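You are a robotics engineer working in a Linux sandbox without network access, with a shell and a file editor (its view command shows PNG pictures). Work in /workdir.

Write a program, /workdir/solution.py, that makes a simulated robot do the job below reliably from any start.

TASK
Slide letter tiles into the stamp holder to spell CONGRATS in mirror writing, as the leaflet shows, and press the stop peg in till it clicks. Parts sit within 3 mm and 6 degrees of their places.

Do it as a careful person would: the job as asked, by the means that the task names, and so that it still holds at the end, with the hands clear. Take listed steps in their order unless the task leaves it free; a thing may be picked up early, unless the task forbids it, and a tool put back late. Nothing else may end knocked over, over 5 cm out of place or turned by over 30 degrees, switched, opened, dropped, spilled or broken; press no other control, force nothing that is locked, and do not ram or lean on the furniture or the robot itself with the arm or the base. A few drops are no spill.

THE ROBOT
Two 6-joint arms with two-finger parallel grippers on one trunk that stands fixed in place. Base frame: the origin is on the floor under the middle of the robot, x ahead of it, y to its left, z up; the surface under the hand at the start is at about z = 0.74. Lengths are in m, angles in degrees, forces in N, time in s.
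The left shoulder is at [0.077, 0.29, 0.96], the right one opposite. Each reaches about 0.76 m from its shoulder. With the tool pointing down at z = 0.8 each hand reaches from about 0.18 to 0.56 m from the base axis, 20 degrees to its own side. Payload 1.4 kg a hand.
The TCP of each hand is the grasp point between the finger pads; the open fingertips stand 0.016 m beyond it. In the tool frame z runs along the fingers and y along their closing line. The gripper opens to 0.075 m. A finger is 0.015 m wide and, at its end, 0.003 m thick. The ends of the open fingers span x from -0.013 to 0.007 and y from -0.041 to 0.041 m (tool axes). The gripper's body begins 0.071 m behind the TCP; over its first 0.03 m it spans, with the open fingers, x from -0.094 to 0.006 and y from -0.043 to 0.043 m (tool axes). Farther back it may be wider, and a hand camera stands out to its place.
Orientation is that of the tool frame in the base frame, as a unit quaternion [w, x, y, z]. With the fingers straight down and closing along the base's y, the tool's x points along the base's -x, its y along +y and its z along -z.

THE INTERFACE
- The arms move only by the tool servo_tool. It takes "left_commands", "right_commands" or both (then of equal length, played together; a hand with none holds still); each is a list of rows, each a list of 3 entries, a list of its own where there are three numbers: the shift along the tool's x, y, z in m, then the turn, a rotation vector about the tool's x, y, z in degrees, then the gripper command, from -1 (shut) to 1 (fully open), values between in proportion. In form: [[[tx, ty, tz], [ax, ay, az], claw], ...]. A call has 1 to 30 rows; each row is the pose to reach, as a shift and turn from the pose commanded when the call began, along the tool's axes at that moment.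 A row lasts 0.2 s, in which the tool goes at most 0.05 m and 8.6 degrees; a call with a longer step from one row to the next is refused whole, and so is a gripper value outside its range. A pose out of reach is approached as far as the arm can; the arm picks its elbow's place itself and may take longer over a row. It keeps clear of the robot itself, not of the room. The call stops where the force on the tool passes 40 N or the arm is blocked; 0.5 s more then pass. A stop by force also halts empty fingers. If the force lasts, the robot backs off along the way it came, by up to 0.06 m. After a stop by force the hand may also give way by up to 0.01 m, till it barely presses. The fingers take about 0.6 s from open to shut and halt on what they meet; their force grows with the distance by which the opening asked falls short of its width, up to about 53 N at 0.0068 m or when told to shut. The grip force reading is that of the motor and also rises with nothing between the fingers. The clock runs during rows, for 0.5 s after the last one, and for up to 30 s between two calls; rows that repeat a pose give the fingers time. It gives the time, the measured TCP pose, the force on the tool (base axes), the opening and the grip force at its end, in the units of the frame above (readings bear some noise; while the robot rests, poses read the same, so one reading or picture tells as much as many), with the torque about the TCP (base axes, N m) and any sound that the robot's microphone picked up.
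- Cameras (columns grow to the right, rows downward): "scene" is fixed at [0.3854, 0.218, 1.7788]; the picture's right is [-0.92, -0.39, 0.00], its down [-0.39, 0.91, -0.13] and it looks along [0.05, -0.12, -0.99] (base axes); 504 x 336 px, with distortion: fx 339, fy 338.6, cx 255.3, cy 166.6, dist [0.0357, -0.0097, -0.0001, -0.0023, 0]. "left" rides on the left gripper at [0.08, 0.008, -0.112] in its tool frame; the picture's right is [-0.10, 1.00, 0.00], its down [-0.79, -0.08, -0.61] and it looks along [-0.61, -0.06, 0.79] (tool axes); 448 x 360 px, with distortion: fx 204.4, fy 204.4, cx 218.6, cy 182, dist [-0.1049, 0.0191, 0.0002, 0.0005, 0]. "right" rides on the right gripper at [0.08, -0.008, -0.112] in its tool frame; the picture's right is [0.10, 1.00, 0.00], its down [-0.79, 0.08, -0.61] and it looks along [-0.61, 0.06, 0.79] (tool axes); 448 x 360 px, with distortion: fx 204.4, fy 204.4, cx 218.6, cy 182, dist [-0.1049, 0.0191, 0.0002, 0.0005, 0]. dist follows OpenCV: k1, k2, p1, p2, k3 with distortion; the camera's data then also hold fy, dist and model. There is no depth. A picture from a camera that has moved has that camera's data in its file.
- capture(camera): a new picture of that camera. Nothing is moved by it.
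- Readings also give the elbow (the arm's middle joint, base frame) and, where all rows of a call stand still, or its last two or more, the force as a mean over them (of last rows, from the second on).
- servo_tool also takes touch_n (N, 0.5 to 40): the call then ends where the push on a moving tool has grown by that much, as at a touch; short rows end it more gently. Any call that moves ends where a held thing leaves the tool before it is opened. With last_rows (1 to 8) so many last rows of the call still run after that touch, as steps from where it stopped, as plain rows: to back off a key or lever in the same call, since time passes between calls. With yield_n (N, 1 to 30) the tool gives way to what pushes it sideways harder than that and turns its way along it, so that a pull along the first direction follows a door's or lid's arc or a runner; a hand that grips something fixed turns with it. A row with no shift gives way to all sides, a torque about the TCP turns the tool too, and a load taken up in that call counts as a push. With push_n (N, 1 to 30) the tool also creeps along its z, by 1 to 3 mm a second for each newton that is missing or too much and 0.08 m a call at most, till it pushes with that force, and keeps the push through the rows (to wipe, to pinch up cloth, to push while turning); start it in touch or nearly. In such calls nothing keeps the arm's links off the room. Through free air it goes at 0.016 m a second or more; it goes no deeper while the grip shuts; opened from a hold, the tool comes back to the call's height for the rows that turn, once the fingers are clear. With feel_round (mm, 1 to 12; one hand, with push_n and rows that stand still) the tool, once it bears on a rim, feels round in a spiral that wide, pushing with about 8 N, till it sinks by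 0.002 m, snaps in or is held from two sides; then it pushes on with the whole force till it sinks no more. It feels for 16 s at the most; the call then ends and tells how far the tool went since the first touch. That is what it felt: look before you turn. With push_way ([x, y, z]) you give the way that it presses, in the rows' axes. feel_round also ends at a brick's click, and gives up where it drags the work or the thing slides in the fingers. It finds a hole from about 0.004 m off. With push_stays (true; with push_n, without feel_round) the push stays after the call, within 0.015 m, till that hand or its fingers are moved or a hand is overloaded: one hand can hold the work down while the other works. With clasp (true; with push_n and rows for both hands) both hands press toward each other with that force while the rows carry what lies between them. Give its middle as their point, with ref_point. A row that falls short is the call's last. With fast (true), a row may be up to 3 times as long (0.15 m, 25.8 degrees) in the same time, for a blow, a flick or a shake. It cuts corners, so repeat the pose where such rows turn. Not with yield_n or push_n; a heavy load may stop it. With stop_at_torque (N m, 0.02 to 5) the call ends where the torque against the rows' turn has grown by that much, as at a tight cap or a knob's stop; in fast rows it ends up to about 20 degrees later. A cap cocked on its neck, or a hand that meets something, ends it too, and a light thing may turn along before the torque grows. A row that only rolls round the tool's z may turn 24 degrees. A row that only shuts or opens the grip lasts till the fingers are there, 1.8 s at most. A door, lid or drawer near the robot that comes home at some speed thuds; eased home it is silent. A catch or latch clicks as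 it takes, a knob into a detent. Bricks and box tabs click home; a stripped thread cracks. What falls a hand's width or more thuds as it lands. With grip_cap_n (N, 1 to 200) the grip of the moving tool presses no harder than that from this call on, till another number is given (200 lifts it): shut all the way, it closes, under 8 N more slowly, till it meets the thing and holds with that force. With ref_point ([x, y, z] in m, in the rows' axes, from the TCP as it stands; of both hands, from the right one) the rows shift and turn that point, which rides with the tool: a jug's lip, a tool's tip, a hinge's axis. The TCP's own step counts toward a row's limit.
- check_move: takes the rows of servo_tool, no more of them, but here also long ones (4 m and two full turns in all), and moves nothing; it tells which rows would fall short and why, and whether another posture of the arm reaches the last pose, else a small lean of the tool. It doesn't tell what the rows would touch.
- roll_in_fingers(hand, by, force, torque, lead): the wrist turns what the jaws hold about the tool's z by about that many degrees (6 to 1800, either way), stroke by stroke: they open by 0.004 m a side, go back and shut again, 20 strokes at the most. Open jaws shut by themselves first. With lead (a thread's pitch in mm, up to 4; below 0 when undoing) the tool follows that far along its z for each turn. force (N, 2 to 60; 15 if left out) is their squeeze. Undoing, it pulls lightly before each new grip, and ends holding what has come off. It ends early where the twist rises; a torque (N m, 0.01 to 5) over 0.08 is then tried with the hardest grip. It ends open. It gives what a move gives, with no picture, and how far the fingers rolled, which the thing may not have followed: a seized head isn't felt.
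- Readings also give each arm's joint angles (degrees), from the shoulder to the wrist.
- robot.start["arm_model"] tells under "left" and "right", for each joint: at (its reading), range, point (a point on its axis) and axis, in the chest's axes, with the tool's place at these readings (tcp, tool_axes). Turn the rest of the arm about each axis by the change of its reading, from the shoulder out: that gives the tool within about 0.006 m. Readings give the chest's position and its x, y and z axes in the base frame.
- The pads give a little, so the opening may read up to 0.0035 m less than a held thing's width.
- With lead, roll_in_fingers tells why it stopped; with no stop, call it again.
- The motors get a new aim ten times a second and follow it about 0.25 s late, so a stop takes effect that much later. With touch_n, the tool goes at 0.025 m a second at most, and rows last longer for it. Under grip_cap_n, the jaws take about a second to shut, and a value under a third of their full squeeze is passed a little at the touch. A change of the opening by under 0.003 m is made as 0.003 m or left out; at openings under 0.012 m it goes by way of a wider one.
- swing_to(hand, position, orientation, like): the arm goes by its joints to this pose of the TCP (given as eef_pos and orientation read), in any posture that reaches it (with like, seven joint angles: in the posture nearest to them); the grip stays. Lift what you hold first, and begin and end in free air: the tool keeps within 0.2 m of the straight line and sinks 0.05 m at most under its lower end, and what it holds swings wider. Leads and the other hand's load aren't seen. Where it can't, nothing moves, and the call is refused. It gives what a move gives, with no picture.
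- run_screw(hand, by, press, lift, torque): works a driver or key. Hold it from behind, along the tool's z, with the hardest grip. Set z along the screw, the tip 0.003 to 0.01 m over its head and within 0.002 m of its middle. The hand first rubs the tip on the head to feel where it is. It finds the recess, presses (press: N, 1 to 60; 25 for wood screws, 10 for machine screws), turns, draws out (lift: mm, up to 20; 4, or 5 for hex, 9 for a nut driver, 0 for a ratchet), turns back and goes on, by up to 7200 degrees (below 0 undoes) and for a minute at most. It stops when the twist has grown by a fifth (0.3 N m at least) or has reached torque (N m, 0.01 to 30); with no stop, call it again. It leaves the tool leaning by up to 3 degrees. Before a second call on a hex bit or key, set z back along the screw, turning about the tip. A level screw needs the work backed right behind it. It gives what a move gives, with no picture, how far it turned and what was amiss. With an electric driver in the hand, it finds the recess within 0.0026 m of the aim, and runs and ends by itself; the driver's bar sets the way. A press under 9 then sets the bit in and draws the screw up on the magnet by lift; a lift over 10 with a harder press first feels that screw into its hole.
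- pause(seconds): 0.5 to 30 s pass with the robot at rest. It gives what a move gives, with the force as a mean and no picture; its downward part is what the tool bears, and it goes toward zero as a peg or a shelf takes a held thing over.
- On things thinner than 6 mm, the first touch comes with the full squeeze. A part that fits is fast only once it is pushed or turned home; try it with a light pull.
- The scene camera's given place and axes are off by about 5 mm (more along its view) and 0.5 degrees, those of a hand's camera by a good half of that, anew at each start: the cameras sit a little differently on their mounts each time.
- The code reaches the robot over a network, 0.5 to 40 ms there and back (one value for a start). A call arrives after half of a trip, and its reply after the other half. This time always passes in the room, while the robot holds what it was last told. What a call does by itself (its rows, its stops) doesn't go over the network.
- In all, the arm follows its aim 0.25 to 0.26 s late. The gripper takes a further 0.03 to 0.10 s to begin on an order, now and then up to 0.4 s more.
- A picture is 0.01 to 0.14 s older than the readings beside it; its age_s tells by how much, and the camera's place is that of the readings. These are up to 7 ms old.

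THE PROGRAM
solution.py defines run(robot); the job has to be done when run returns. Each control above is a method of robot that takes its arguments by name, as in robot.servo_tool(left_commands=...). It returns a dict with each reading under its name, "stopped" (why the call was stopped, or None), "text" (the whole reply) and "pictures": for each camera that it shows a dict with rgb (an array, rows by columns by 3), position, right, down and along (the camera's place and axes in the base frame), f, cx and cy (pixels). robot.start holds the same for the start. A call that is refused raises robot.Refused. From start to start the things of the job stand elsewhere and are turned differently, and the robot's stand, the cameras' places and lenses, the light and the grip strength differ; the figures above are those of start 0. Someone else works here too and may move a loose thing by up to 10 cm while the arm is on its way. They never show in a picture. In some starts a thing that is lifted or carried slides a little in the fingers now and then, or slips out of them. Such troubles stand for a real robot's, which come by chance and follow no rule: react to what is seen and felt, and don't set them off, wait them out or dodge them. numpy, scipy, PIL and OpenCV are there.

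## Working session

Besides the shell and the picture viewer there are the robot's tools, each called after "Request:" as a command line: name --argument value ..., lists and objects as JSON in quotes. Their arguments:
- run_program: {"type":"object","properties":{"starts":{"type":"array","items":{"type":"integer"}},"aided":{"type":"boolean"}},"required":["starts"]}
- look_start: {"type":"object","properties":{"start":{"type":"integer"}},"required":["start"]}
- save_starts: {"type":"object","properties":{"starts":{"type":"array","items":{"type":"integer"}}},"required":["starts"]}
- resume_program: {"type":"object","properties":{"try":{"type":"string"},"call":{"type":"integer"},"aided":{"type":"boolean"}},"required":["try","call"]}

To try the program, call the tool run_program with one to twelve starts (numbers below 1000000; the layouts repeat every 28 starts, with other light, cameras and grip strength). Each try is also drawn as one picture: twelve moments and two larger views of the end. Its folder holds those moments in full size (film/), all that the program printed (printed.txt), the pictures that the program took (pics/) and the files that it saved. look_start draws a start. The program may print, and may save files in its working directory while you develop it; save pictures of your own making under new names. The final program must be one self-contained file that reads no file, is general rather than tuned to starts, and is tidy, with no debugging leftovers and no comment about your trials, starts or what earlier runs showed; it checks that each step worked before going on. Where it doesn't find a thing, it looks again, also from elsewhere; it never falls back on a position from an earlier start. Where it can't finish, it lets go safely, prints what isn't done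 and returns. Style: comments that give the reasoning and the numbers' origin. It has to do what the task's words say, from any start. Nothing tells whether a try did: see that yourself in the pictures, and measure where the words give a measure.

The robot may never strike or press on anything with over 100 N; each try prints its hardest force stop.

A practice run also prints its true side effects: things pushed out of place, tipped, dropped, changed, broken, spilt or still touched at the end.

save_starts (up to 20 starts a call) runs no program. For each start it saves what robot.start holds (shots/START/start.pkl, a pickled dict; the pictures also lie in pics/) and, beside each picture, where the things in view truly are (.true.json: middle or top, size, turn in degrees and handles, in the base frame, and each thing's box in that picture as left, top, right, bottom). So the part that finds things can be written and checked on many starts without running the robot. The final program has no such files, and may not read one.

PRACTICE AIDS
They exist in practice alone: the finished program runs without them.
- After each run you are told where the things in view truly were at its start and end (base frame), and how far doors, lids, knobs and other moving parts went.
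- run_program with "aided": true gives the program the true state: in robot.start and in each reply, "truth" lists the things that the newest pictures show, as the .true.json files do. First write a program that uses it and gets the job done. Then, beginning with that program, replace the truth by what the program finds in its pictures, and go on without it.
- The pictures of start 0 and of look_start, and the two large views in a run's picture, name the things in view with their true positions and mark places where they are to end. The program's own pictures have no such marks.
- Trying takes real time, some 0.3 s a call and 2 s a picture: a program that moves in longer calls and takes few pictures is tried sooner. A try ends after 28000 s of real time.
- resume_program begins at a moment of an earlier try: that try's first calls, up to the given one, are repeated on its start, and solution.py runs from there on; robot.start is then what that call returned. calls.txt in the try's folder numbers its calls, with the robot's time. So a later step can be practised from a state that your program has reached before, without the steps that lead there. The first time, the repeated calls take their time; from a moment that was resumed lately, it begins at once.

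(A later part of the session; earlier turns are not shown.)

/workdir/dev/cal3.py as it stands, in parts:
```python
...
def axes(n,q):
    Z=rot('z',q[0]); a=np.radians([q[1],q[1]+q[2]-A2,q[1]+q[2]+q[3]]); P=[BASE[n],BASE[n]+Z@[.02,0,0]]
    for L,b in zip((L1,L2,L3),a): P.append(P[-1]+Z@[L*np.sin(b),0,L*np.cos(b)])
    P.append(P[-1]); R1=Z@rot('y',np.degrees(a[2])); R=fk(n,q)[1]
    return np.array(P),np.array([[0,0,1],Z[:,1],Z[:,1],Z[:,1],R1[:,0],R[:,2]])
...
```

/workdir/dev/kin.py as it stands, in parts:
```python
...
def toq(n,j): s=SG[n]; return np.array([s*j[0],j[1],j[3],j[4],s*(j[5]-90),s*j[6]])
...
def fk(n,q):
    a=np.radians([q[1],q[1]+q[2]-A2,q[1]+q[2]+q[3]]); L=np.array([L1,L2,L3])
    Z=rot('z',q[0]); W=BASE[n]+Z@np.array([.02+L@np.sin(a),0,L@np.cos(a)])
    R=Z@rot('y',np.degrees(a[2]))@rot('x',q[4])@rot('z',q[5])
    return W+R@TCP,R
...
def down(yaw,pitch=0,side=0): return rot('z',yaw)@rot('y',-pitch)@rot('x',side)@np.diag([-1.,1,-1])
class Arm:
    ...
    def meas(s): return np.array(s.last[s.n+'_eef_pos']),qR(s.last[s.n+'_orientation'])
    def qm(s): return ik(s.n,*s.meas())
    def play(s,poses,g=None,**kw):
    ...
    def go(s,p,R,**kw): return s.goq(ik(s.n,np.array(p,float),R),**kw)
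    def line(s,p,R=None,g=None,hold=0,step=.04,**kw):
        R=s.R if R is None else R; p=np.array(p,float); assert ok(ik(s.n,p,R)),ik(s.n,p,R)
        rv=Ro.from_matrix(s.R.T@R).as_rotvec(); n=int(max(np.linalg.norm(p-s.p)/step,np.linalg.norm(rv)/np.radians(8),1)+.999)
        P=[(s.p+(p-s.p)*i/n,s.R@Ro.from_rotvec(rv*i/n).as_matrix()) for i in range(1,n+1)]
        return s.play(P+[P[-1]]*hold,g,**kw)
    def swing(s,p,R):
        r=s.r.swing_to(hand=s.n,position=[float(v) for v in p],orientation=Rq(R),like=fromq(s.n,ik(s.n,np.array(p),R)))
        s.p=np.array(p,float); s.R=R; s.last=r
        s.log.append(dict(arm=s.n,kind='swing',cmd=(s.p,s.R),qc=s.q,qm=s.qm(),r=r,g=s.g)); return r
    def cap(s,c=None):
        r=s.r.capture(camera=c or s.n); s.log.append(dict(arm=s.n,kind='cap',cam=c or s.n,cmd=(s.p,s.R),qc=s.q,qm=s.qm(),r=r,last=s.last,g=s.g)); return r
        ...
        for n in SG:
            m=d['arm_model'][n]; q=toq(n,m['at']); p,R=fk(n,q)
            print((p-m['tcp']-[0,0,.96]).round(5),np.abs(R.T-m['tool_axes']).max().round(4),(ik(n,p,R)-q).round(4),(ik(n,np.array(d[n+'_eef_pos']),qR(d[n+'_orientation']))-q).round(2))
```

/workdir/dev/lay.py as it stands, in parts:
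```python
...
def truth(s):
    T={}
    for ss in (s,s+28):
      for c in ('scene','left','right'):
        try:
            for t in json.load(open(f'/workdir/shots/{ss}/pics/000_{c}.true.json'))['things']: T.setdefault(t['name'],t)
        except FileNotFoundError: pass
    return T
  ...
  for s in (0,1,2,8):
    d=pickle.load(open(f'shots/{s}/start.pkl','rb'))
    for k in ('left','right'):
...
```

```bash
cd /workdir; cat > dev/st3.py <<'EOF'
import sys,pickle; sys.path.insert(0,'/workdir/dev')
from vis import *
exec(open('dev/cal3.py').read().split('data={}')[0])
log=pickle.load(open(f'runs/009_start8/log.pkl','rb')); n='right'
M=[e for e in log if e['arm']==n and e['kind']=='move']; D=[]
for b in M[2:]:
    q=toq(n,b['r'][n+'_joint angles']); P,A=axes(n,q); p,R=fk(n,q)
    tau=np.cross(A,p-P)@b['r'][n+'_contact_force']+A@b['r'][n+'_wrist_torque']
    D.append((b['qc']-q,tau))
    if len(D)%3==0 or len(D)>48: print(b['qc']-q,tau,b['r'][n+'_contact_force'],b['r'][n+'_wrist_torque'],(p-b['r'][n+'_eef_pos'])*1000)
D=np.array(D)[:46]
X=np.c_[D[:,0],np.ones(46)]; c=np.linalg.lstsq(X,D[:,1],rcond=None)[0]; print(c,(D[:,1]-X@c).std(0))
print(M[5]['r']['text'])
EOF
python dev/st3.py
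```

```text
[-0.07  1.37 -0.88  0.47  0.97 -0.29] [ 0.1   0.15  1.18  1.04 -0.09  0.05] [-4.0, -1.8, 0.9] [0.05, -0.01, -0.03] [0.27 0.08 0.05]
[ 0.13  1.57 -1.38  1.02  0.82  0.36] [-0.09  0.6   1.81  1.39  0.   -0.04] [-5.0, -3.0, 0.3] [0.05, -0.01, 0.04] [ 0.4  -0.15  0.32]
[ 0.23  1.77 -1.58  1.07  0.67  0.91] [ 0.01  0.51  1.3   0.93 -0.02 -0.  ] [-3.6, -1.9, -0.1] [0.04, -0.05, 0.01] [ 0.25 -0.07  0.07]
[ 0.13  0.97 -0.88  0.42  0.32  0.36] [-0.19  0.43  1.05  0.75  0.07 -0.06] [-2.6, -2.0, -0.1] [0.03, -0.03, 0.04] [ 0.08  0.2  -0.03]
[ 0.03  0.07  0.02 -0.33 -0.33 -0.29] [-0.11 -0.18 -0.41 -0.28  0.05  0.01] [1.2, 0.4, 0.1] [-0.02, 0.02, -0.02] [-0.03 -0.13 -0.24]
[-0.17 -0.73  0.62 -0.48 -0.68 -0.74] [ 0.12 -0.24 -0.86 -0.69 -0.02  0.06] [2.4, 1.7, -0.3] [-0.04, 0.01, -0.05] [ 0.03 -0.06  0.07]
[-0.47 -1.63  0.92 -0.73 -1.03 -1.09] [ 0.29 -0.21 -1.02 -0.84 -0.13  0.09] [2.8, 2.4, -0.6] [-0.01, 0.04, -0.06] [ 0.16  0.26 -0.21]
[-0.57 -1.83  0.72 -0.58 -0.98 -0.84] [ 0.66 -0.15 -1.34 -1.15 -0.28  0.2 ] [3.6, 4.0, -1.1] [-0.05, 0.08, -0.13] [0.47 0.01 0.04]
[-0.47 -2.03  0.82 -0.53 -0.73 -0.59] [ 0.05 -0.35 -1.57 -1.27 -0.    0.06] [4.7, 2.8, -0.8] [-0.06, 0.04, -0.07] [-0.24  0.07 -0.48]
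[-0.57 -2.13  0.92 -0.68 -1.08 -0.84] [-0.02 -0.83 -2.   -1.45  0.04  0.03] [5.2, 2.8, 0.1] [-0.04, -0.03, -0.05] [-0.2  -0.16 -0.28]
[-0.27 -1.23  0.02  0.07 -0.33 -0.09] [ 0.09 -0.19 -1.05 -0.86 -0.01  0.03] [3.2, 2.0, -0.6] [-0.06, 0.04, -0.03] [ 0.1   0.04 -0.28]
[-0.17 -0.33 -0.88  0.82  0.32  0.56] [ 0.18 -0.12 -0.1  -0.05 -0.07 -0.04] [-0.1, 0.3, 0.2] [0.02, -0.03, 0.05] [0.   0.37 0.02]
[ 0.13  0.57 -1.28  0.67  0.97  1.11] [ 0.08  0.64  1.37  0.93 -0.05 -0.04] [-3.5, -1.8, -0.4] [0.05, -0.01, 0.06] [0.13 0.21 0.38]
[ 0.33  1.37 -1.28  0.82  0.82  1.16] [-0.31  0.97  1.85  1.2   0.11 -0.11] [-4.1, -3.2, -0.9] [0.05, -0.03, 0.09] [ 0.65 -0.06  0.08]
[ 0.33  1.27 -0.98  0.67  0.57  0.71] [-0.34  0.78  1.8   1.28  0.11 -0.06] [-4.4, -3.3, -0.3] [0.05, -0.03, 0.04] [ 0.51 -0.07  0.44]
[-0.37  1.52  0.74 -0.66 -0.2   0.73] [ 0.53 -1.12 -0.65  0.   -0.16  0.01] [-0.4, 1.2, 2.6] [-0.05, 0.0, 0.04] [0.09 0.34 0.23]
[-0.2   0.76 -0.73 -0.43 -0.2   0.9 ] [ 0.11  0.29  0.77  0.64 -0.02 -0.01] [-1.9, -1.5, 0.5] [-0.04, 0.02, 0.02] [-0.22  0.09 -0.33]
[-0.03  1.73 -1.4   0.57 -0.2   0.97] [-0.27  0.68  1.92  1.56  0.17 -0.09] [-4.2, -5.0, 1.1] [0.0, -0.07, 0.04] [-0.16  0.3   0.  ]
[ 0.13  1.43 -1.04  0.71 -0.2   0.83] [-0.09  0.31  1.65  1.54  0.07 -0.06] [-4.3, -4.5, 1.9] [0.01, -0.04, 0.03] [ 0.21  0.14 -0.01]
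[ 0.28  1.48 -1.07  0.59 -0.2   0.78] [-0.02  1.19  2.15  1.58  0.06 -0.05] [-4.7, -4.7, 0.0] [-0.01, -0.04, 0.03] [-0.31 -0.01 -0.12]
[ 0.43  1.57 -1.19  0.63 -0.2   0.83] [-0.34  1.33  2.34  1.72  0.13 -0.09] [-4.7, -5.7, -0.1] [0.04, -0.02, 0.03] [ 0.2  -0.33 -0.01]
[ 0.48  1.31 -0.93  0.02 -0.2   0.98] [-0.04  1.25  2.26  1.72  0.04 -0.09] [-5.1, -5.3, 0.1] [0.04, -0.03, 0.06] [-0.05  0.54 -0.26]
[ 0.72  1.32 -1.2  -0.63 -0.2   1.12] [-0.23  1.02  2.29  1.95  0.1  -0.12] [-5.3, -6.1, 1.0] [0.03, -0.01, 0.07] [ 0.27 -0.04 -0.05]
[ 0.75  1.5  -1.82 -1.29 -0.2   1.05] [-0.67  1.37  2.73  2.28  0.26 -0.16] [-5.6, -7.8, 0.8] [0.03, 0.0, 0.06] [ 0.04 -0.33 -0.56]
[ 0.78  1.48 -2.02 -2.06 -0.4   1.18] [-0.61  1.57  2.86  2.35  0.23 -0.15] [-6.0, -8.0, 0.5] [0.04, 0.0, 0.05] [-0.41  0.3   0.12]
[ 0.91  1.36 -1.95 -3.01 -0.8   1.21] [-0.93  1.98  3.21  2.58  0.34 -0.18] [-6.3, -9.3, 0.0] [0.04, 0.0, 0.05] [0.26 0.23 0.26]
[ 1.04  1.29 -2.18 -3.9  -1.1   1.24] [-1.04  2.15  3.47  2.89  0.41 -0.19] [-7.0, -10.3, 0.2] [0.0, 0.0, 0.04] [ 0.15 -0.6  -0.11]
[[-0.34  0.21  0.27  0.22  0.21 -0.13]
 [-0.07 -0.19  0.18  0.26  0.02  0.01]
 [ 0.3  -0.77 -1.65 -1.19 -0.05  0.02]
 [ 0.22 -0.66 -1.32 -0.91 -0.04 -0.  ]
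 [ 0.32  0.37  0.42  0.18 -0.13  0.04]
 [-0.05  0.18  0.07 -0.08  0.04 -0.05]
 [ 0.05  0.01 -0.11 -0.11 -0.   -0.  ]] [0.18 0.25 0.33 0.21 0.07 0.03]
time: 8.6
left_eef_pos: [0.2558, 0.4239, 0.9793]
left_orientation: [0.005, -0.165, 0.986, 0.006]
left_contact_force: [2.1, 0.9, 0.9]
left_wrist_torque: [0.0, -0.03, -0.07]
left_grip_width: 0.0
left_gripper_force: 44.3
left_joint angles: [-30.0, -0.2, 0.0, 104.8, 74.6, 90.4, -11.0]
left_elbow: [0.0771, 0.3098, 1.224]
right_eef_pos: [0.4376, -0.0971, 0.8313]
right_orientation: [0.084, -0.253, 0.964, 0.022]
right_contact_force: [-4.7, -2.6, 0.1]
right_wrist_torque: [0.06, 0.01, -0.01]
right_grip_width: 0.0
right_gripper_force: 44.1
right_joint angles: [28.3, 40.9, 0.0, 82.3, 46.9, 89.9, -1.1]
right_elbow: [0.2299, -0.209, 1.16]
right joints allow a turn about the tool's z of: [120.0, -120.0]
chest position: [-0.0, 0.0, 0.96]
chest axes: [[1.0, 0.0, 0.0], [0.0, 1.0, 0.0], [0.0, 0.0, 1.0]]
```

```bash
cd /workdir; cat > solution.py <<'EOF'
import sys,pickle,json; sys.path.insert(0,'/workdir/dev')
from kin import *
np.set_printoptions(suppress=True,precision=2,linewidth=200)
def run(robot):
    log=[]; A=Arm(robot,'right',log); B=Arm(robot,'left',log)
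    B.go([.25,.42,.98],down(20),g=-1)
    A.go([.42,-.10,.90],down(30,10),g=-1,hold=3)
    A.go([.44,-.10,.83],down(30,10),g=-1,hold=3); A.cap()
    q0=A.q; band=np.array([.3,1.5,1.1,.75,.75,.9]); sg=np.array([1,1,-1,-1,1,1]); out=[]
    def rows(Q): return A.play([fk('right',q) for q in Q])
    for ex,n,hold in ((1,1,2),(1,3,2),(2,1,2),(2,3,2),(2,6,2),(.6,1,2)):
        away=-sg*ex*np.array([.5,1,1,1,1,1])
        for sh in (0,0,.1,.2,.3,0):
            qt=q0+sh*np.array([.5,1,1,1,1,1])
            Q=[(A.q+qt+away-sg*band)/2]+[qt+away-sg*band]*4+[qt+away+sg*band*.6]+[qt+away*(1-(i+1)/n)+sg*band for i in range(n)]+[qt+sg*band]*hold
            rows(Q); q=toq('right',A.last['right_joint angles']); t=A.last['time']
            out.append(((ex,n,sh),q-qt,(A.meas()[0]-fk('right',qt)[0])*1000))
            if ex==1 or n==3: A.cap()
    # holder push
    H=np.array([.431,.024]); u=np.array([np.cos(np.radians(159)),np.sin(np.radians(159))]); n=np.array([-u[1],u[0]])
    p=H+u*.05+n*.06
    A.go([*p,.85],down(40),hold=2)
    A.line([*p,.76],step=.01)
    A.line(A.p+[*(-n*.04),0],step=.005,hold=1)
    for i in range(6):
        A.line(A.p+[*(-n*.01),0],step=.005,hold=1); r=A.cap('scene')
        print(A.meas()[0]*1000,A.q-A.qm(),A.last['right_contact_force'],[(t['centre'],t['yaw']) for t in r['truth'] if t['name']=='stamp holder'])
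        if A.last['stopped']: break
    A.line(A.p+[*(n*.1),0],step=.01)
    A.swing(A.meas()[0]+[0,0,.08],down(40))
    pickle.dump(log,open('log.pkl','wb')); pickle.dump(out,open('out.pkl','wb'))
EOF
```

```text
(no output)
```

Request:
run_program --starts '[8]' --aided true

```text
start 8: the program crashed; ended at 111 s after 69 calls; force stops 0; side effects: stamp holder is still touched; picture: runs/010_start8/film.png
truly, at the start (base frame, m): stamp holder middle [0.431, 0.024, 0.751], turned 159.0 degrees; letter s tile middle [0.572, -0.061, 0.752], turned -135.0 degrees; letter t tile middle [0.344, -0.12, 0.752], turned 137.0 degrees; letter a tile middle [0.409, -0.11, 0.752], turned 58.0 degrees; letter r tile middle [0.492, -0.136, 0.752], turned -55.0 degrees; letter g tile middle [0.176, -0.238, 0.752], turned -37.0 degrees; letter n tile middle [0.249, -0.291, 0.752], turned 56.0 degrees; letter o tile middle [0.608, 0.007, 0.752], turned -119.0 degrees; letter c tile middle [0.606, 0.14, 0.752], turned 45.0 degrees; teal stop peg middle [0.24, -0.086, 0.761], turned 117.0 degrees; letter y tile middle [0.368, -0.205, 0.752], turned -119.0 degrees; peg block middle [0.24, -0.086, 0.747], turned -153.0 degrees; stamp leaflet middle [0.608, -0.233, 0.873], turned -133.0 degrees; red velvet bar middle [0.152, -0.4, 0.753], turned -126.0 degrees; letter e tile middle [0.552, 0.078, 0.752], turned -144.0 degrees
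truly, at the end (base frame, m): stamp holder middle [0.433, 0.028, 0.751], turned 157.0 degrees; letter s tile middle [0.572, -0.061, 0.752], turned -135.0 degrees; letter t tile middle [0.344, -0.12, 0.752], turned 137.0 degrees; letter a tile middle [0.409, -0.11, 0.752], turned 58.0 degrees; letter r tile middle [0.492, -0.136, 0.752], turned -55.0 degrees; letter n tile middle [0.249, -0.291, 0.752], turned 56.0 degrees; letter o tile middle [0.608, 0.007, 0.752], turned -119.0 degrees; letter c tile middle [0.606, 0.14, 0.752], turned 45.0 degrees; teal stop peg middle [0.24, -0.086, 0.761], turned 117.0 degrees; peg block middle [0.24, -0.086, 0.747], turned -153.0 degrees; letter e tile middle [0.552, 0.078, 0.752], turned -144.0 degrees; letter y tile middle [0.368, -0.205, 0.752], turned -119.0 degrees; stamp leaflet middle [0.608, -0.233, 0.873], turned -133.0 degrees
[374.3   7.6 769.8] [ 1.    1.4  -1.5  -4.57 -1.42  1.48] [-5.9, -10.8, 2.1] [([0.431, 0.024, 0.751], 159.0)]
[374.4   8.1 770. ] [ 1.21  1.69 -2.6  -5.69 -2.03  1.53] [-6.7, -12.4, 2.0] [([0.431, 0.024, 0.751], 159.0)]
[374.4   8.5 770.8] [ 1.45  2.36 -4.39 -6.57 -2.48  1.77] [-7.1, -12.1, 2.4] [([0.431, 0.024, 0.751], 159.0)]
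[378.1  19.3 774.6] [ 1.28  2.75 -4.48 -7.2  -2.5   1.59] [-5.7, -9.0, 2.8] [([0.433, 0.028, 0.751], 157.0)]
Traceback (most recent call last):
  File "solution.py", line 26, in run
    A.line(A.p+[*(-n*.01),0],step=.005,hold=1); r=A.cap('scene')
    ~~~~~~^^^^^^^^^^^^^^^^^^^^^^^^^^^^^^^^^^^^
  File "/workdir/dev/kin.py", line 55, in line
    R=s.R if R is None else R; p=np.array(p,float); assert ok(ik(s.n,p,R)),ik(s.n,p,R)
                                                           ~~^^^^^^^^^^^^^
AssertionError: None
```

```bash
cd /workdir; python -c "
import pickle,numpy as np
np.set_printoptions(suppress=True,precision=2,linewidth=200)
for o in pickle.load(open('runs/010_start8/out.pkl','rb')): print(*o)
"
```

```text
Traceback (most recent call last):
  File "<string>", line 4, in <module>
    for o in pickle.load(open('runs/010_start8/out.pkl','rb')): print(*o)
                         ~~~~^^^^^^^^^^^^^^^^^^^^^^^^^^^^^^^^
FileNotFoundError: [Errno 2] No such file or directory: 'runs/010_start8/out.pkl'
```

```bash
cd /workdir; python - <<'EOF'
s=open('solution.py').read()
s=s[:s.index('    # holder push')]+"    pickle.dump(log,open('log.pkl','wb')); pickle.dump(out,open('out.pkl','wb'))\n"
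s=s.replace("            if ex==1 or n==3: A.cap()\n","            if ex==2 and n==3: A.cap()\n")
open('solution.py','w').write(s)
EOF
```

```text
(no output)
```

Request:
run_program --starts '[8]' --aided true

```text
start 8: the program ran to its end; ended at 100 s after 46 calls; force stops 0; side effects: none; picture: runs/011_start8/film.png
truly, at the start (base frame, m): stamp holder middle [0.431, 0.024, 0.751], turned 159.0 degrees; letter s tile middle [0.572, -0.061, 0.752], turned -135.0 degrees; letter t tile middle [0.344, -0.12, 0.752], turned 137.0 degrees; letter a tile middle [0.409, -0.11, 0.752], turned 58.0 degrees; letter r tile middle [0.492, -0.136, 0.752], turned -55.0 degrees; letter g tile middle [0.176, -0.238, 0.752], turned -37.0 degrees; letter n tile middle [0.249, -0.291, 0.752], turned 56.0 degrees; letter o tile middle [0.608, 0.007, 0.752], turned -119.0 degrees; letter c tile middle [0.606, 0.14, 0.752], turned 45.0 degrees; teal stop peg middle [0.24, -0.086, 0.761], turned 117.0 degrees; letter y tile middle [0.368, -0.205, 0.752], turned -119.0 degrees; peg block middle [0.24, -0.086, 0.747], turned -153.0 degrees; stamp leaflet middle [0.608, -0.233, 0.873], turned -133.0 degrees; red velvet bar middle [0.152, -0.4, 0.753], turned -126.0 degrees; letter e tile middle [0.552, 0.078, 0.752], turned -144.0 degrees
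truly, at the end (base frame, m): stamp holder middle [0.431, 0.024, 0.751], turned 159.0 degrees; letter s tile middle [0.572, -0.061, 0.752], turned -135.0 degrees; letter t tile middle [0.344, -0.12, 0.752], turned 137.0 degrees; letter a tile middle [0.409, -0.11, 0.752], turned 58.0 degrees; letter r tile middle [0.492, -0.136, 0.752], turned -55.0 degrees; letter g tile middle [0.176, -0.238, 0.752], turned -37.0 degrees; letter n tile middle [0.249, -0.291, 0.752], turned 56.0 degrees; letter o tile middle [0.608, 0.007, 0.752], turned -119.0 degrees; letter c tile middle [0.606, 0.14, 0.752], turned 45.0 degrees; teal stop peg middle [0.24, -0.086, 0.761], turned 117.0 degrees; letter y tile middle [0.368, -0.205, 0.752], turned -119.0 degrees; stamp leaflet middle [0.608, -0.233, 0.873], turned -133.0 degrees; peg block middle [0.24, -0.086, 0.747], turned -153.0 degrees; letter e tile middle [0.552, 0.078, 0.752], turned -144.0 degrees
```

```bash
cd /workdir; python -c "
import pickle,numpy as np
np.set_printoptions(suppress=True,precision=2,linewidth=200)
for o in pickle.load(open('runs/011_start8/out.pkl','rb')): print(*o)
"
```

```text
(1, 1, 0) [ 0.17  0.33  0.18 -0.12  0.08  0.24] [-1.6  0.1 -3.1]
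(1, 1, 0) [ 0.17  0.13 -0.02 -0.02  0.18  0.24] [-0.6  0.4 -1.1]
(1, 1, 0.1) [-0.08  0.13 -0.12  0.08 -0.12  0.04] [ 0.06  0.03 -0.18]
(1, 1, 0.2) [ 0.07 -0.17  0.18 -0.72  0.08  0.14] [2.03 1.17 0.63]
(1, 1, 0.3) [ 0.02  0.03 -0.02 -0.22  0.08  0.14] [ 1.    0.31 -0.07]
(1, 1, 0) [ 0.07  0.43 -0.42 -0.02 -0.22 -0.16] [ 0.8  1.9 -1. ]
(1, 3, 0) [-0.03  0.43 -0.52  0.38 -0.12 -0.16] [ 0.3 -0.1 -0.8]
(1, 3, 0) [-0.03  0.23 -0.12  0.08 -0.12 -0.06] [-0.1 -0.1 -1.2]
(1, 3, 0.1) [-0.08  0.33 -0.22 -0.62 -0.12 -0.06] [ 2.76  1.33 -1.38]
(1, 3, 0.2) [-0.03 -0.07  0.28 -0.12 -0.12 -0.26] [-0.47 -0.93 -0.77]
(1, 3, 0.3) [ 0.02  0.13 -0.12  0.08 -0.02 -0.06] [ 0.2  -0.09 -0.17]
(1, 3, 0) [ 0.07  0.23 -0.02 -0.02 -0.02  0.14] [-0.6  0.5 -1.8]
(2, 1, 0) [ 0.07  0.13 -0.22  0.38 -0.12  0.04] [-1.2  0.1 -0.4]
(2, 1, 0) [ 0.07  0.43 -0.62  0.28 -0.22  0.04] [ 0.6  1.1 -1. ]
(2, 1, 0.1) [ 0.02  0.33 -0.42  0.18 -0.12  0.04] [ 0.56  1.23 -0.78]
(2, 1, 0.2) [ 0.07  0.53 -0.72  0.18  0.08  0.24] [ 1.53  1.17 -1.17]
(2, 1, 0.3) [ 0.12  0.33 -0.32  0.18  0.18  0.14] [ 0.2   0.21 -1.07]
(2, 1, 0) [ 0.17  0.33 -0.42  0.18 -0.02  0.24] [-0.   1.5 -1. ]
(2, 3, 0) [-0.03  0.03  0.18 -0.12 -0.22 -0.06] [-0.5  0.2 -0.5]
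(2, 3, 0) [ 0.07  0.13  0.08 -0.12 -0.02  0.14] [-0.5  0.8 -1.2]
(2, 3, 0.1) [ 0.12  0.13 -0.02  0.18  0.18  0.14] [-1.04 -0.17 -0.78]
(2, 3, 0.2) [ 0.07 -0.07  0.18 -0.02 -0.02  0.24] [-1.07  0.17 -0.37]
(2, 3, 0.3) [ 0.02 -0.07  0.28 -0.22  0.08  0.04] [-0.7  -0.69 -0.87]
(2, 3, 0) [-0.03  0.43 -0.62 -0.12 -0.02  0.04] [ 2.6  1.3 -0.6]
(2, 6, 0) [-0.03 -0.07  0.28 -0.22 -0.22 -0.06] [-0.8 -0.2 -0.9]
(2, 6, 0) [-0.03  0.53 -0.62  0.38 -0.02  0.04] [ 0.7  0.6 -1. ]
(2, 6, 0.1) [-0.08  0.43 -0.42 -0.02 -0.02  0.14] [ 1.36 -0.07 -1.48]
(2, 6, 0.2) [ 0.07  0.13  0.08 -0.12  0.18  0.24] [-0.57  0.07 -1.27]
(2, 6, 0.3) [-0.08  0.03  0.08 -0.12 -0.22  0.04] [-0.1  -0.29 -0.87]
(2, 6, 0) [-0.03 -0.07  0.48 -0.32 -0.22  0.04] [-0.8 -0.2 -1.3]
(0.6, 1, 0) [-0.03  0.23  0.08 -0.22 -0.22  0.04] [-0.2  0.1 -1.8]
(0.6, 1, 0) [-0.03  0.03 -0.02 -0.02 -0.22  0.04] [-0.   0.4  0. ]
(0.6, 1, 0.1) [ 0.02  0.03 -0.22 -0.32 -0.02  0.14] [2.06 1.23 0.72]
(0.6, 1, 0.2) [-0.03  0.13  0.08 -0.12 -0.12  0.14] [ 0.23  0.07 -0.97]
(0.6, 1, 0.3) [-0.08 -0.07  0.28 -0.32  0.08  0.14] [-0.1  -0.79 -0.97]
(0.6, 1, 0) [ 0.07  0.13 -0.32 -0.02 -0.02  0.14] [1.1 1.7 0.8]
```

```bash
cd /workdir; cat > dev/lay2.py <<'EOF'
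import sys; sys.path.insert(0,'dev')
from lay import *
np.set_printoptions(suppress=True,precision=2,linewidth=220)
for s in range(28):
    T=truth(s); d=pickle.load(open(f'shots/{s}/start.pkl','rb'))
    # the room's frame from the fixed things
    L=T.get('stamp leaflet'); P={n:np.array(t['centre'][:2]) for n,t in T.items() if 'tile' in n or 'stop' in n}
    h=T['stamp holder']; a=np.radians(h['yaw']); u=np.array([np.cos(a),np.sin(a)]); P['h1']=h['centre'][:2]+u*.11; P['h2']=h['centre'][:2]-u*.11
    out=''
    if L:
        a=np.radians(L['yaw']); R=np.array([[np.cos(a),np.sin(a)],[-np.sin(a),np.cos(a)]]); Q=np.array([R@(p-L['centre'][:2]) for p in P.values()])
        out=f"leaf {L['centre'][:2]} {L['yaw']} things in leaflet frame {Q.min(0)} {Q.max(0)} corners {L['centre'][:2]+np.array([[.21,-.096],[-.21,-.096]])@R}".replace('\n','')
    print(s,out,np.array(d['left_eef_pos']),np.array(d['right_eef_pos']))
EOF
python dev/lay2.py
```

```text
0  [0.31 0.12 0.96] [ 0.27 -0.46  1.01]
1 leaf [0.545, -0.334] -127.0 things in leaflet frame [-0.36 -0.42] [ 0.13 -0.17] corners [[ 0.34 -0.44] [ 0.59 -0.11]] [0.32 0.1  0.96] [ 0.3  -0.14  0.96]
2  [0.33 0.22 0.96] [ 0.3  -0.41  0.96]
3 leaf [0.751, -0.321] -136.0 things in leaflet frame [-0.14 -0.48] [ 0.31 -0.17] corners [[ 0.53 -0.4 ] [ 0.84 -0.11]] [0.32 0.09 0.96] [ 0.34 -0.2   0.96]
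4  [0.26 0.47 0.96] [ 0.26 -0.09  1.  ]
5  [0.32 0.09 0.96] [ 0.35 -0.18  0.96]
6  [0.31 0.24 1.  ] [ 0.26 -0.06  0.96]
7  [0.32 0.1  0.96] [ 0.25 -0.11  1.02]
8 leaf [0.608, -0.233] -133.0 things in leaflet frame [-0.27 -0.41] [ 0.3  -0.14] corners [[ 0.39 -0.32] [ 0.68 -0.01]] [0.28 0.43 0.96] [ 0.33 -0.21  0.99]
9 leaf [0.674, -0.252] -136.0 things in leaflet frame [-0.19 -0.44] [ 0.25 -0.18] corners [[ 0.46 -0.33] [ 0.76 -0.04]] [0.31 0.12 0.96] [ 0.35 -0.17  0.96]
10 leaf [0.667, -0.304] -132.0 things in leaflet frame [-0.32 -0.46] [ 0.24 -0.16] corners [[ 0.46 -0.4 ] [ 0.74 -0.08]] [0.32 0.11 0.96] [ 0.3  -0.16  0.99]
11  [0.31 0.12 0.96] [ 0.31 -0.12  0.96]
12 leaf [0.637, -0.297] -132.0 things in leaflet frame [-0.22 -0.47] [ 0.23 -0.15] corners [[ 0.43 -0.39] [ 0.71 -0.08]] [0.26 0.07 1.02] [ 0.28 -0.17  0.99]
13  [0.3  0.13 0.96] [ 0.28 -0.18  1.01]
14 leaf [0.592, -0.331] -140.0 things in leaflet frame [-0.26 -0.44] [ 0.2  -0.21] corners [[ 0.37 -0.39] [ 0.69 -0.12]] [0.28 0.44 0.96] [ 0.29 -0.15  1.  ]
15 leaf [0.687, -0.248] -133.0 things in leaflet frame [-0.24 -0.48] [ 0.17 -0.19] corners [[ 0.47 -0.34] [ 0.76 -0.03]] [0.27 0.45 1.  ] [ 0.3  -0.14  0.98]
16  [0.32 0.23 0.96] [ 0.26 -0.06  1.  ]
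17  [0.26 0.06 0.96] [ 0.32 -0.24  1.  ]
18  [0.3  0.14 0.96] [ 0.32 -0.1   0.96]
19 leaf [0.626, -0.346] -140.0 things in leaflet frame [-0.22 -0.46] [ 0.26 -0.16] corners [[ 0.4  -0.41] [ 0.73 -0.14]] [0.26 0.09 1.02] [ 0.33 -0.22  0.96]
20 leaf [0.72, -0.212] -152.0 things in leaflet frame [-0.12 -0.52] [ 0.29 -0.19] corners [[ 0.49 -0.23] [ 0.86 -0.03]] [0.31 0.53 0.96] [ 0.32 -0.1   0.96]
21  [0.3  0.14 0.99] [ 0.27 -0.44  0.96]
22  [0.3  0.14 1.02] [ 0.27 -0.07  0.96]
23  [0.28 0.18 1.  ] [ 0.27 -0.05  0.96]
24  [0.36 0.25 0.96] [ 0.28 -0.42  0.95]
25  [0.31 0.12 0.96] [ 0.25 -0.47  0.98]
26 leaf [0.69, -0.249] -139.0 things in leaflet frame [-0.23 -0.48] [ 0.28 -0.2 ] corners [[ 0.47 -0.31] [ 0.79 -0.04]] [0.29 0.16 0.98] [ 0.3  -0.13  0.98]
27  [0.3  0.16 0.98] [ 0.27 -0.07  0.96]
```

```bash
mkdir -p /workdir/dev/parts; cd /workdir; cat > dev/parts/a_geom.py <<'EOF'
"""Set CONGRATS in mirror writing in the stamp holder and lock it with the stop peg.

The arms are soft and read their pose wrongly by degrees, while a tile fits the holder
with under 2 mm to spare. So one Kalman filter (World) learns the arms' errors and the
things' places together from the hand cameras, and every step is aimed, and afterwards
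checked, by a picture.

Lengths are in mm and angles in degrees. The room frame is the base frame, but with
z counted from the table top.
"""
import itertools

import cv2
import numpy as np
from scipy import ndimage
from scipy.spatial import ConvexHull
from scipy.spatial.transform import Rotation

# ---------------------------------------------------------------------------- poses

X, Y, Z = np.eye(3)
TABLE = 740 * Z


def frame(position=(0, 0, 0), rotation=(0, 0, 0)):
    """4 x 4 poses from positions and rotation vectors; leading axes broadcast."""
    p, r = np.broadcast_arrays(np.asarray(position, float), np.asarray(rotation, float))
    pose = np.zeros(p.shape[:-1] + (4, 4))
    turned = Rotation.from_rotvec(np.radians(r.reshape(-1, 3))).as_matrix()
    pose[..., :3, :3] = turned.reshape(p.shape + (3,))
    pose[..., :3, 3] = p
    pose[..., 3, 3] = 1
    return pose


def turn(axis, angle):
    return frame(rotation=np.multiply.outer(angle, axis))


def twist(pose):
    """The position and rotation vector of poses, as six numbers."""
    r = Rotation.from_matrix(pose[..., :3, :3].reshape(-1, 3, 3)).as_rotvec(degrees=True)
    return np.concatenate([pose[..., :3, 3], r.reshape(pose.shape[:-2] + (3,))], -1)


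def apply(pose, points):
    """The points (n x 3) as each of the poses places them."""
    return points @ np.swapaxes(pose[..., :3, :3], -1, -2) + pose[..., None, :3, 3]


def heading(pose):
    return np.degrees(np.arctan2(pose[..., 1, 0], pose[..., 0, 0]))


def norm(v):
    return np.linalg.norm(v, axis=-1)


def unit(v):
    return v / np.maximum(norm(v), 1e-9)[..., None]


inv = np.linalg.inv


def hanging(position, yaw, tilt=0, lean=0):
    """Tool poses with the fingers down and the camera looking towards yaw.

    tilt swings the fingertips towards yaw, about their closing line; lean sideways.
    """
    return frame(position) @ turn(Z, yaw) @ turn(-Y, tilt) @ turn(X, lean) @ turn(Y, 180)


# ----------------------------------------------------------------------- kinematics

# The chain of robot.start["arm_model"], restated with all joints at zero: turntable,
# shoulder, elbow, wrist pitch, wrist yaw, roll. The limits leave room for friction.
SIDE = {"left": 1, "right": -1}
LINKS = np.array([(0, 0, 0), (20, 0, 0), (0, 0, 264), (-60, 0, 245), (0, 0, 74), (0, 0, 0)])
AXES = np.array([Z, Y, Y, Y, X, Z])
TCP = np.array([44, 0, 166.3])
LOW = np.array([-100, -40, 21, -84, -60, -114])
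HIGH = np.array([100, 112, 165, 84, 60, 114])
# Rough masses (kg) and mass centres of the links. Only their proportions count: what
# a given load does to a joint is learned on the way.
MASSES = np.array([0, 1.5, 1.0, 0.45, 0.4, 0.7])
CENTRES = np.array([(0, 0, 0), (0, 0, 132), (-30, 0, 122), (0, 0, 52), (0, 0, 0), (5, 0, 60)])


def shoulder(hand):
    return np.array([60, 300 * SIDE[hand], 220.0])


def chain(hand, q):
    """The frames of the six joints and of the tool."""
    frames = [frame(shoulder(hand))]
    for link, axis, angle in zip(LINKS, AXES, np.moveaxis(q, -1, 0)):
        frames.append(frames[-1] @ frame(link, np.multiply.outer(angle, axis)))
    return np.stack(frames[1:] + [frames[-1] @ frame(TCP)], -3)


def forward(hand, q):
    return chain(hand, q)[..., -1, :, :]


def backward(hand, pose):
    """Elbow-up joint angles. Out of reach the elbow comes out straight, beyond LOW."""
    wrist = pose[..., :3, 3] - pose[..., :3, :3] @ TCP - shoulder(hand)
    table = np.degrees(np.arctan2(wrist[..., 1], wrist[..., 0]))
    m = turn(-Z, table) @ pose
    pitch = np.arctan2(m[..., 0, 2], m[..., 2, 2]) % (2 * np.pi)
    out = norm(wrist[..., :2]) - LINKS[1, 0] - LINKS[4, 2] * np.sin(pitch)
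    up = wrist[..., 2] - LINKS[4, 2] * np.cos(pitch)
    upper, fore = norm(LINKS[2:4])
    bend = np.arccos(np.clip((out**2 + up**2 - upper**2 - fore**2) / (2 * upper * fore), -1, 1))
    lift = np.arctan2(out, up) - np.arctan2(fore * np.sin(bend), upper + fore * np.cos(bend))
    elbow = bend + np.arctan2(-LINKS[3, 0], LINKS[3, 2])
    yaw, roll = -np.arcsin(np.clip(m[..., 1, 2], -1, 1)), np.arctan2(m[..., 1, 0], m[..., 1, 1])
    return np.stack([table, *np.degrees([lift, elbow, pitch - lift - elbow, yaw, roll])], -1)


def slack(q):
    """How far the joint nearest to its limit is from it."""
    return np.minimum(q - LOW, HIGH - q).min(-1)


def load(q):
    """The torque (N m) that the arm's weight puts on each joint."""
    frames = chain("left", q)[..., :6, :3, :]
    centres = np.einsum("...jab,jb->...ja", frames[..., :3], CENTRES) + frames[..., 3]
    moment = np.flip(np.cumsum(np.flip(MASSES[:, None] * centres, -2), -2), -2)
    moment -= np.cumsum(MASSES[::-1])[::-1, None] * frames[..., 3]
    return np.einsum("...ja,...jab,jb->...j", np.cross(moment, -9.81e-3 * Z), frames[..., :3], AXES)


def jacobian(hand, q, point):
    """How a frame fixed to the tool moves, in its own axes, per degree of each joint."""
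    poses = forward(hand, q + np.vstack([np.zeros(6), 0.01 * np.eye(6)])) @ point
    return twist(inv(poses[0]) @ poses[1:]).T / 0.01


def room(position):
    return 1000 * np.array(position) - TABLE


def read_joints(hand, reply):
    """The joint angles read to 0.1 degrees only, so the finer TCP reading is blended in."""
    j, s = reply[hand + "_joint angles"], -SIDE[hand]
    q = np.array([s * j[0], j[1], j[3], j[4], s * (j[5] - 90), s * j[6]])
    tool = forward(hand, q)
    moves = tool[:3, :3] @ jacobian(hand, q, np.eye(4))[:3]
    miss = room(reply[hand + "_eef_pos"]) - tool[:3, 3]
    return q + moves.T @ np.linalg.solve(moves @ moves.T + 3 * np.eye(3), miss)


EOF
cat > dev/sv.py <<'EOF'
import sys; sys.path.insert(0,'/workdir/dev/parts')
from a_geom import *
np.set_printoptions(suppress=True,precision=1,linewidth=200)
S=[(270,190,160,0,-5,0),(330,170,130,70,5,-15),(400,130,125,-5,18,0),(400,60,115,60,0,-22),(410,-10,115,-115,0,22),(340,60,110,-30,-22,0),(290,-30,150,-75,5,5),(400,-50,150,-30,15,-15)]
if __name__=='__main__':
  for x,y,z,a,b,c in S:
    T=hanging((x,y,z),a,b,c); q=backward('left',T); print(q,slack(q).round(),apply(T,np.array([[80,8,-112.]])),T[:3,2]*10,load(q),np.abs(forward('left',q)-T).max().round(5))
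  for q in ([30,-25,85,70,0,0],[40,-20,75,60,0,0]): print(chain('left',np.array(q,float))[:,:3,3])
EOF
python dev/sv.py
```

```text
[-22.3   8.4 115.2  61.    1.9 -22.2] 23.0 [[200.1 198.  278.5]] [ -0.9   0.  -10. ] [ 0.   5.9  4.6 -0.1 -0.   0. ] 0.0
[-20.   -1.5 133.3  33.1  -4.8 -88.7] 25.0 [[265.1  99.  228.7]] [ 2.7 -0.1 -9.6] [0.  4.6 4.8 0.4 0.  0. ] 0.0
[-27.1  21.7 104.9  36.7  -6.7 -21.1] 47.0 [[290.4 147.6 206.8]] [ 3.1 -0.3 -9.5] [0.  8.2 5.1 0.4 0.  0. ] 0.0
[-29.   19.7 115.3  23.    0.4 -89.1] 25.0 [[317.2  15.4 215.8]] [ 3.2 -1.9 -9.3] [ 0.   7.7  4.9  0.5 -0.   0. ] 0.0
[-49.6  34.   93.2  32.7  -9.   67. ] 47.0 [[412.5  77.1 221.8]] [ 3.4 -1.6 -9.3] [ 0.   9.9  5.1  0.5  0.1 -0. ] 0.0
[-38.3  59.9  52.1  89.8   3.1  -7.7] -6.0 [[316.1  83.  243.8]] [-3.2  1.9 -9.3] [ 0.  11.8  4.4 -0.6 -0.   0. ] 0.0
[-58.3  34.5  79.6  59.7  -3.4  16.7] 24.0 [[265.1  56.  254.9]] [ 1.1 -0.6 -9.9] [ 0.   9.9  5.1  0.1  0.  -0. ] 0.0
[-40.8  44.6  63.9  54.   12.  -10.7] 30.0 [[327.7  34.2 231.8]] [ 0.9 -3.5 -9.3] [ 0.  11.4  5.4  0.4 -0.1  0. ] 0.0
[[ 60.  300.  220. ]
 [ 77.3 310.  220. ]
 [-19.3 254.2 459.3]
 [138.5 345.3 633.7]
 [187.6 373.6 586.2]
 [187.6 373.6 586.2]
 [273.4 423.2 445.6]]
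[[ 60.  300.  220. ]
 [ 75.3 312.9 220. ]
 [  6.2 254.8 468.1]
 [133.5 361.7 657.8]
 [184.9 404.8 626.5]
 [184.9 404.8 626.5]
 [286.1 489.7 516.3]]
```

```bash
cd /workdir; cat > solution.py <<'EOF'
import sys,pickle; sys.path.insert(0,'/workdir/dev/parts')
from a_geom import *
S=[(270,190,160,0,-5,0),(330,170,130,70,5,-15),(400,130,125,-5,18,0),(400,60,115,60,0,-22),(410,-10,115,-115,0,22),(310,80,110,-30,-20,0),(290,-30,150,-75,5,5),(400,-50,150,-30,15,-15)]
class A:
    def __init__(s,robot,hand,log): s.robot=robot; s.hand=hand; s.log=log; s.note(robot.start); s.aim=s.q
    def note(s,r): s.r=r; s.q=read_joints(s.hand,r)
    def swing(s,q):
        T=forward(s.hand,q); k=-SIDE[s.hand]; x,y,z,w=Rotation.from_matrix(T[:3,:3]).as_quat().tolist()
        s.note(s.robot.swing_to(hand=s.hand,position=((T[:3,3]+TABLE)/1000).tolist(),orientation=[w,x,y,z],like=np.array([k*q[0],q[1],0,q[2],q[3],k*q[4]+90,k*q[5]]).tolist())); s.aim=q
        if np.abs(s.q-q).max()>3: print('swing',s.q-q)
    def go(s,q):
        st=twist(inv(forward(s.hand,s.aim))@forward(s.hand,q)); n=int(max(norm(st[:3])/25,norm(st[3:])/6,np.abs(q-s.aim).max()/6))+2
        lag=np.array([.3,.3+.12*load(q)[1],1.1,.75,.75,.9])*np.sign(q-s.q)
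        P=np.linspace(s.aim,q+lag,n+1)[1:]; P=np.vstack([P,P[-1],P[-1]]); q0=s.q
        for k in range(0,len(P),30):
            t=twist(inv(forward(s.hand,s.aim))@forward(s.hand,P[k:k+30]))
            s.note(s.robot.servo_tool(**{s.hand+'_commands':[[(r[:3]/1000).tolist(),r[3:].tolist(),-1] for r in t]})); s.aim=P[k:k+30][-1]
        if np.abs(s.q-q).max()>1.5 or s.r['stopped']: print('off',s.hand,(s.q-q).round(1),s.r['stopped'],s.r['text'][:200])
    def cap(s):
        r=s.robot.capture(camera=s.hand); s.log.append(dict(hand=s.hand,q=s.q,aim=s.aim,reply=s.r,pic=r['pictures'][s.hand],truth=r['truth'],width=0.))
def run(robot):
    log=[]; arms=[A(robot,h,log) for h in SIDE]; park=lambda a:np.array([20.*SIDE[a.hand],-15,85,80,0,0])
    for a in arms: a.swing(park(a))
    sc=robot.capture(camera='scene')
    for a in arms:
        k=SIDE[a.hand]
        for x,y,z,yaw,tilt,lean in S:
            a.go(backward(a.hand,hanging((x,k*y,z),k*yaw,tilt,k*lean))); a.cap()
        a.swing(park(a))
    pickle.dump(dict(log=log,scene=sc),open('log.pkl','wb'))
EOF
```

```text
(no output)
```

Request:
run_program --starts '[8,7,1,4]' --aided true

```text
start 8: the program ran to its end; ended at 70 s after 39 calls; force stops 0; side effects: none; picture: runs/012_start8/film.png
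truly, at the start (base frame, m): stamp holder middle [0.431, 0.024, 0.751], turned 159.0 degrees; letter s tile middle [0.572, -0.061, 0.752], turned -135.0 degrees; letter t tile middle [0.344, -0.12, 0.752], turned 137.0 degrees; letter a tile middle [0.409, -0.11, 0.752], turned 58.0 degrees; letter r tile middle [0.492, -0.136, 0.752], turned -55.0 degrees; letter g tile middle [0.176, -0.238, 0.752], turned -37.0 degrees; letter n tile middle [0.249, -0.291, 0.752], turned 56.0 degrees; letter o tile middle [0.608, 0.007, 0.752], turned -119.0 degrees; letter c tile middle [0.606, 0.14, 0.752], turned 45.0 degrees; teal stop peg middle [0.24, -0.086, 0.761], turned 117.0 degrees; letter y tile middle [0.368, -0.205, 0.752], turned -119.0 degrees; peg block middle [0.24, -0.086, 0.747], turned -153.0 degrees; stamp leaflet middle [0.608, -0.233, 0.873], turned -133.0 degrees; red velvet bar middle [0.152, -0.4, 0.753], turned -126.0 degrees; letter e tile middle [0.552, 0.078, 0.752], turned -144.0 degrees
truly, at the end (base frame, m): stamp holder middle [0.431, 0.024, 0.751], turned 159.0 degrees; letter s tile middle [0.572, -0.061, 0.752], turned -135.0 degrees; letter t tile middle [0.344, -0.12, 0.752], turned 137.0 degrees; letter a tile middle [0.409, -0.11, 0.752], turned 58.0 degrees; letter r tile middle [0.492, -0.136, 0.752], turned -55.0 degrees; letter g tile middle [0.176, -0.238, 0.752], turned -37.0 degrees; letter n tile middle [0.249, -0.291, 0.752], turned 56.0 degrees; letter o tile middle [0.608, 0.007, 0.752], turned -119.0 degrees; letter c tile middle [0.606, 0.14, 0.752], turned 45.0 degrees; teal stop peg middle [0.24, -0.086, 0.761], turned 117.0 degrees; red velvet bar middle [0.152, -0.4, 0.753], turned -126.0 degrees; letter y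 tile middle [0.368, -0.205, 0.752], turned -119.0 degrees
truly, parts that move: pink box inner wall turns from 90 (shut) to 0 (open) degrees: -0 at the start, -0 to -0 on the way, -0 at the end
swing [ 0.47219655 -2.10861389 -0.20341899 -2.39598299 -0.38131947  3.09501887]

start 7: the program ran to its end; ended at 70 s after 39 calls; force stops 0; side effects: none; picture: runs/012_start7/film.png
truly, at the start (base frame, m): stamp holder middle [0.627, 0.096, 0.751], turned -31.0 degrees; letter s tile middle [0.464, -0.039, 0.752], turned -97.0 degrees; letter t tile middle [0.271, -0.117, 0.752], turned -110.0 degrees; letter a tile middle [0.533, -0.014, 0.752], turned -72.0 degrees; letter r tile middle [0.227, -0.025, 0.752], turned 124.0 degrees; letter g tile middle [0.395, 0.113, 0.752], turned -82.0 degrees; letter n tile middle [0.382, -0.114, 0.752], turned -140.0 degrees; letter o tile middle [0.39, -0.213, 0.752], turned 130.0 degrees; letter c tile middle [0.283, -0.054, 0.752], turned -84.0 degrees; teal stop peg middle [0.278, -0.275, 0.761], turned 145.0 degrees; letter e tile middle [0.516, 0.042, 0.752], turned -144.0 degrees; letter y tile middle [0.332, -0.24, 0.752], turned -119.0 degrees; peg block middle [0.278, -0.275, 0.747], turned -125.0 degrees
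truly, at the end (base frame, m): stamp holder middle [0.627, 0.096, 0.751], turned -31.0 degrees; letter s tile middle [0.464, -0.039, 0.752], turned -97.0 degrees; letter t tile middle [0.271, -0.117, 0.752], turned -110.0 degrees; letter a tile middle [0.533, -0.014, 0.752], turned -72.0 degrees; letter r tile middle [0.227, -0.025, 0.752], turned 124.0 degrees; letter g tile middle [0.395, 0.113, 0.752], turned -82.0 degrees; letter n tile middle [0.382, -0.114, 0.752], turned -140.0 degrees; letter o tile middle [0.39, -0.213, 0.752], turned 130.0 degrees; letter c tile middle [0.283, -0.054, 0.752], turned -84.0 degrees; teal stop peg middle [0.278, -0.275, 0.761], turned 145.0 degrees; peg block middle [0.278, -0.275, 0.747], turned -125.0 degrees; letter y tile middle [0.332, -0.24, 0.752], turned -119.0 degrees

start 1: the program ran to its end; ended at 71 s after 39 calls; force stops 0; side effects: none; picture: runs/012_start1/film.png
truly, at the start (base frame, m): stamp holder middle [0.38, -0.078, 0.751], turned -137.0 degrees; letter s tile middle [0.554, -0.036, 0.752], turned -119.0 degrees; letter t tile middle [0.291, 0.021, 0.752], turned 179.0 degrees; letter a tile middle [0.339, 0.056, 0.752], turned 118.0 degrees; letter r tile middle [0.604, 0.027, 0.752], turned -130.0 degrees; letter g tile middle [0.529, 0.126, 0.752], turned 11.0 degrees; letter n tile middle [0.462, -0.111, 0.752], turned -164.0 degrees; letter o tile middle [0.213, -0.142, 0.752], turned 65.0 degrees; letter c tile middle [0.41, 0.062, 0.752], turned 165.0 degrees; teal stop peg middle [0.23, -0.263, 0.761], turned 147.0 degrees; letter y tile middle [0.332, -0.24, 0.752], turned -119.0 degrees; peg block middle [0.23, -0.263, 0.747], turned -123.0 degrees; letter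 e tile middle [0.516, 0.042, 0.752], turned -144.0 degrees; stamp leaflet middle [0.545, -0.334, 0.873], turned -127.0 degrees
truly, at the end (base frame, m): stamp holder middle [0.38, -0.078, 0.751], turned -137.0 degrees; letter s tile middle [0.554, -0.036, 0.752], turned -119.0 degrees; letter t tile middle [0.291, 0.021, 0.752], turned 179.0 degrees; letter a tile middle [0.339, 0.056, 0.752], turned 118.0 degrees; letter r tile middle [0.604, 0.027, 0.752], turned -130.0 degrees; letter g tile middle [0.529, 0.126, 0.752], turned 11.0 degrees; letter n tile middle [0.462, -0.111, 0.752], turned -164.0 degrees; letter o tile middle [0.213, -0.142, 0.752], turned 65.0 degrees; letter c tile middle [0.41, 0.062, 0.752], turned 165.0 degrees; teal stop peg middle [0.23, -0.263, 0.761], turned 147.0 degrees; stamp leaflet middle [0.545, -0.334, 0.873], turned -127.0 degrees; peg block middle [0.23, -0.263, 0.747], turned -123.0 degrees; letter y tile middle [0.332, -0.24, 0.752], turned -119.0 degrees

start 4: the program ran to its end; ended at 70 s after 39 calls; force stops 0; side effects: none; picture: runs/012_start4/film.png
truly, at the start (base frame, m): stamp holder middle [0.508, 0.036, 0.751], turned -139.0 degrees; letter s tile middle [0.692, 0.061, 0.752], turned -125.0 degrees; letter t tile middle [0.578, -0.095, 0.752], turned 7.0 degrees; letter a tile middle [0.621, -0.009, 0.752], turned 113.0 degrees; letter r tile middle [0.519, 0.143, 0.752], turned -43.0 degrees; letter g tile middle [0.633, 0.193, 0.752], turned 26.0 degrees; letter n tile middle [0.432, -0.102, 0.752], turned -170.0 degrees; letter o tile middle [0.565, 0.188, 0.752], turned 45.0 degrees; letter c tile middle [0.375, 0.036, 0.752], turned -69.0 degrees; teal stop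 peg middle [0.328, -0.024, 0.761], turned 154.0 degrees; peg block middle [0.328, -0.024, 0.747], turned -116.0 degrees; lemon bar middle [0.194, -0.301, 0.753], turned -139.0 degrees; letter y tile middle [0.474, -0.17, 0.752], turned -119.0 degrees; red velvet bar middle [0.258, -0.364, 0.753], turned -126.0 degrees; blondie middle [0.191, -0.424, 0.753], turned -143.0 degrees
truly, at the end (base frame, m): stamp holder middle [0.508, 0.036, 0.751], turned -139.0 degrees; letter s tile middle [0.692, 0.061, 0.752], turned -125.0 degrees; letter t tile middle [0.578, -0.095, 0.752], turned 7.0 degrees; letter a tile middle [0.621, -0.009, 0.752], turned 113.0 degrees; letter r tile middle [0.519, 0.143, 0.752], turned -43.0 degrees; letter g tile middle [0.633, 0.193, 0.752], turned 26.0 degrees; letter n tile middle [0.432, -0.102, 0.752], turned -170.0 degrees; letter o tile middle [0.565, 0.188, 0.752], turned 45.0 degrees; letter c tile middle [0.375, 0.036, 0.752], turned -69.0 degrees; teal stop peg middle [0.328, -0.024, 0.761], turned 154.0 degrees; red velvet bar middle [0.258, -0.364, 0.753], turned -126.0 degrees; blondie middle [0.191, -0.424, 0.753], turned -143.0 degrees; lemon bar middle [0.194, -0.301, 0.753], turned -139.0 degrees; brownie middle [0.127, -0.361, 0.753], turned -130.0 degrees; pink box inner wall middle [0.086, -0.466, 0.741], turned to -0.0 degrees (shut 90.0, open 0.0)
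truly, parts that move: pink box inner wall turns from 90 (shut) to 0 (open) degrees: -0 at the start, -0 to -0 on the way, -0 at the end
swing [ 0.1868864  -2.27680714 -0.17814699 -2.09873342 -0.19089608  3.69759977]
```

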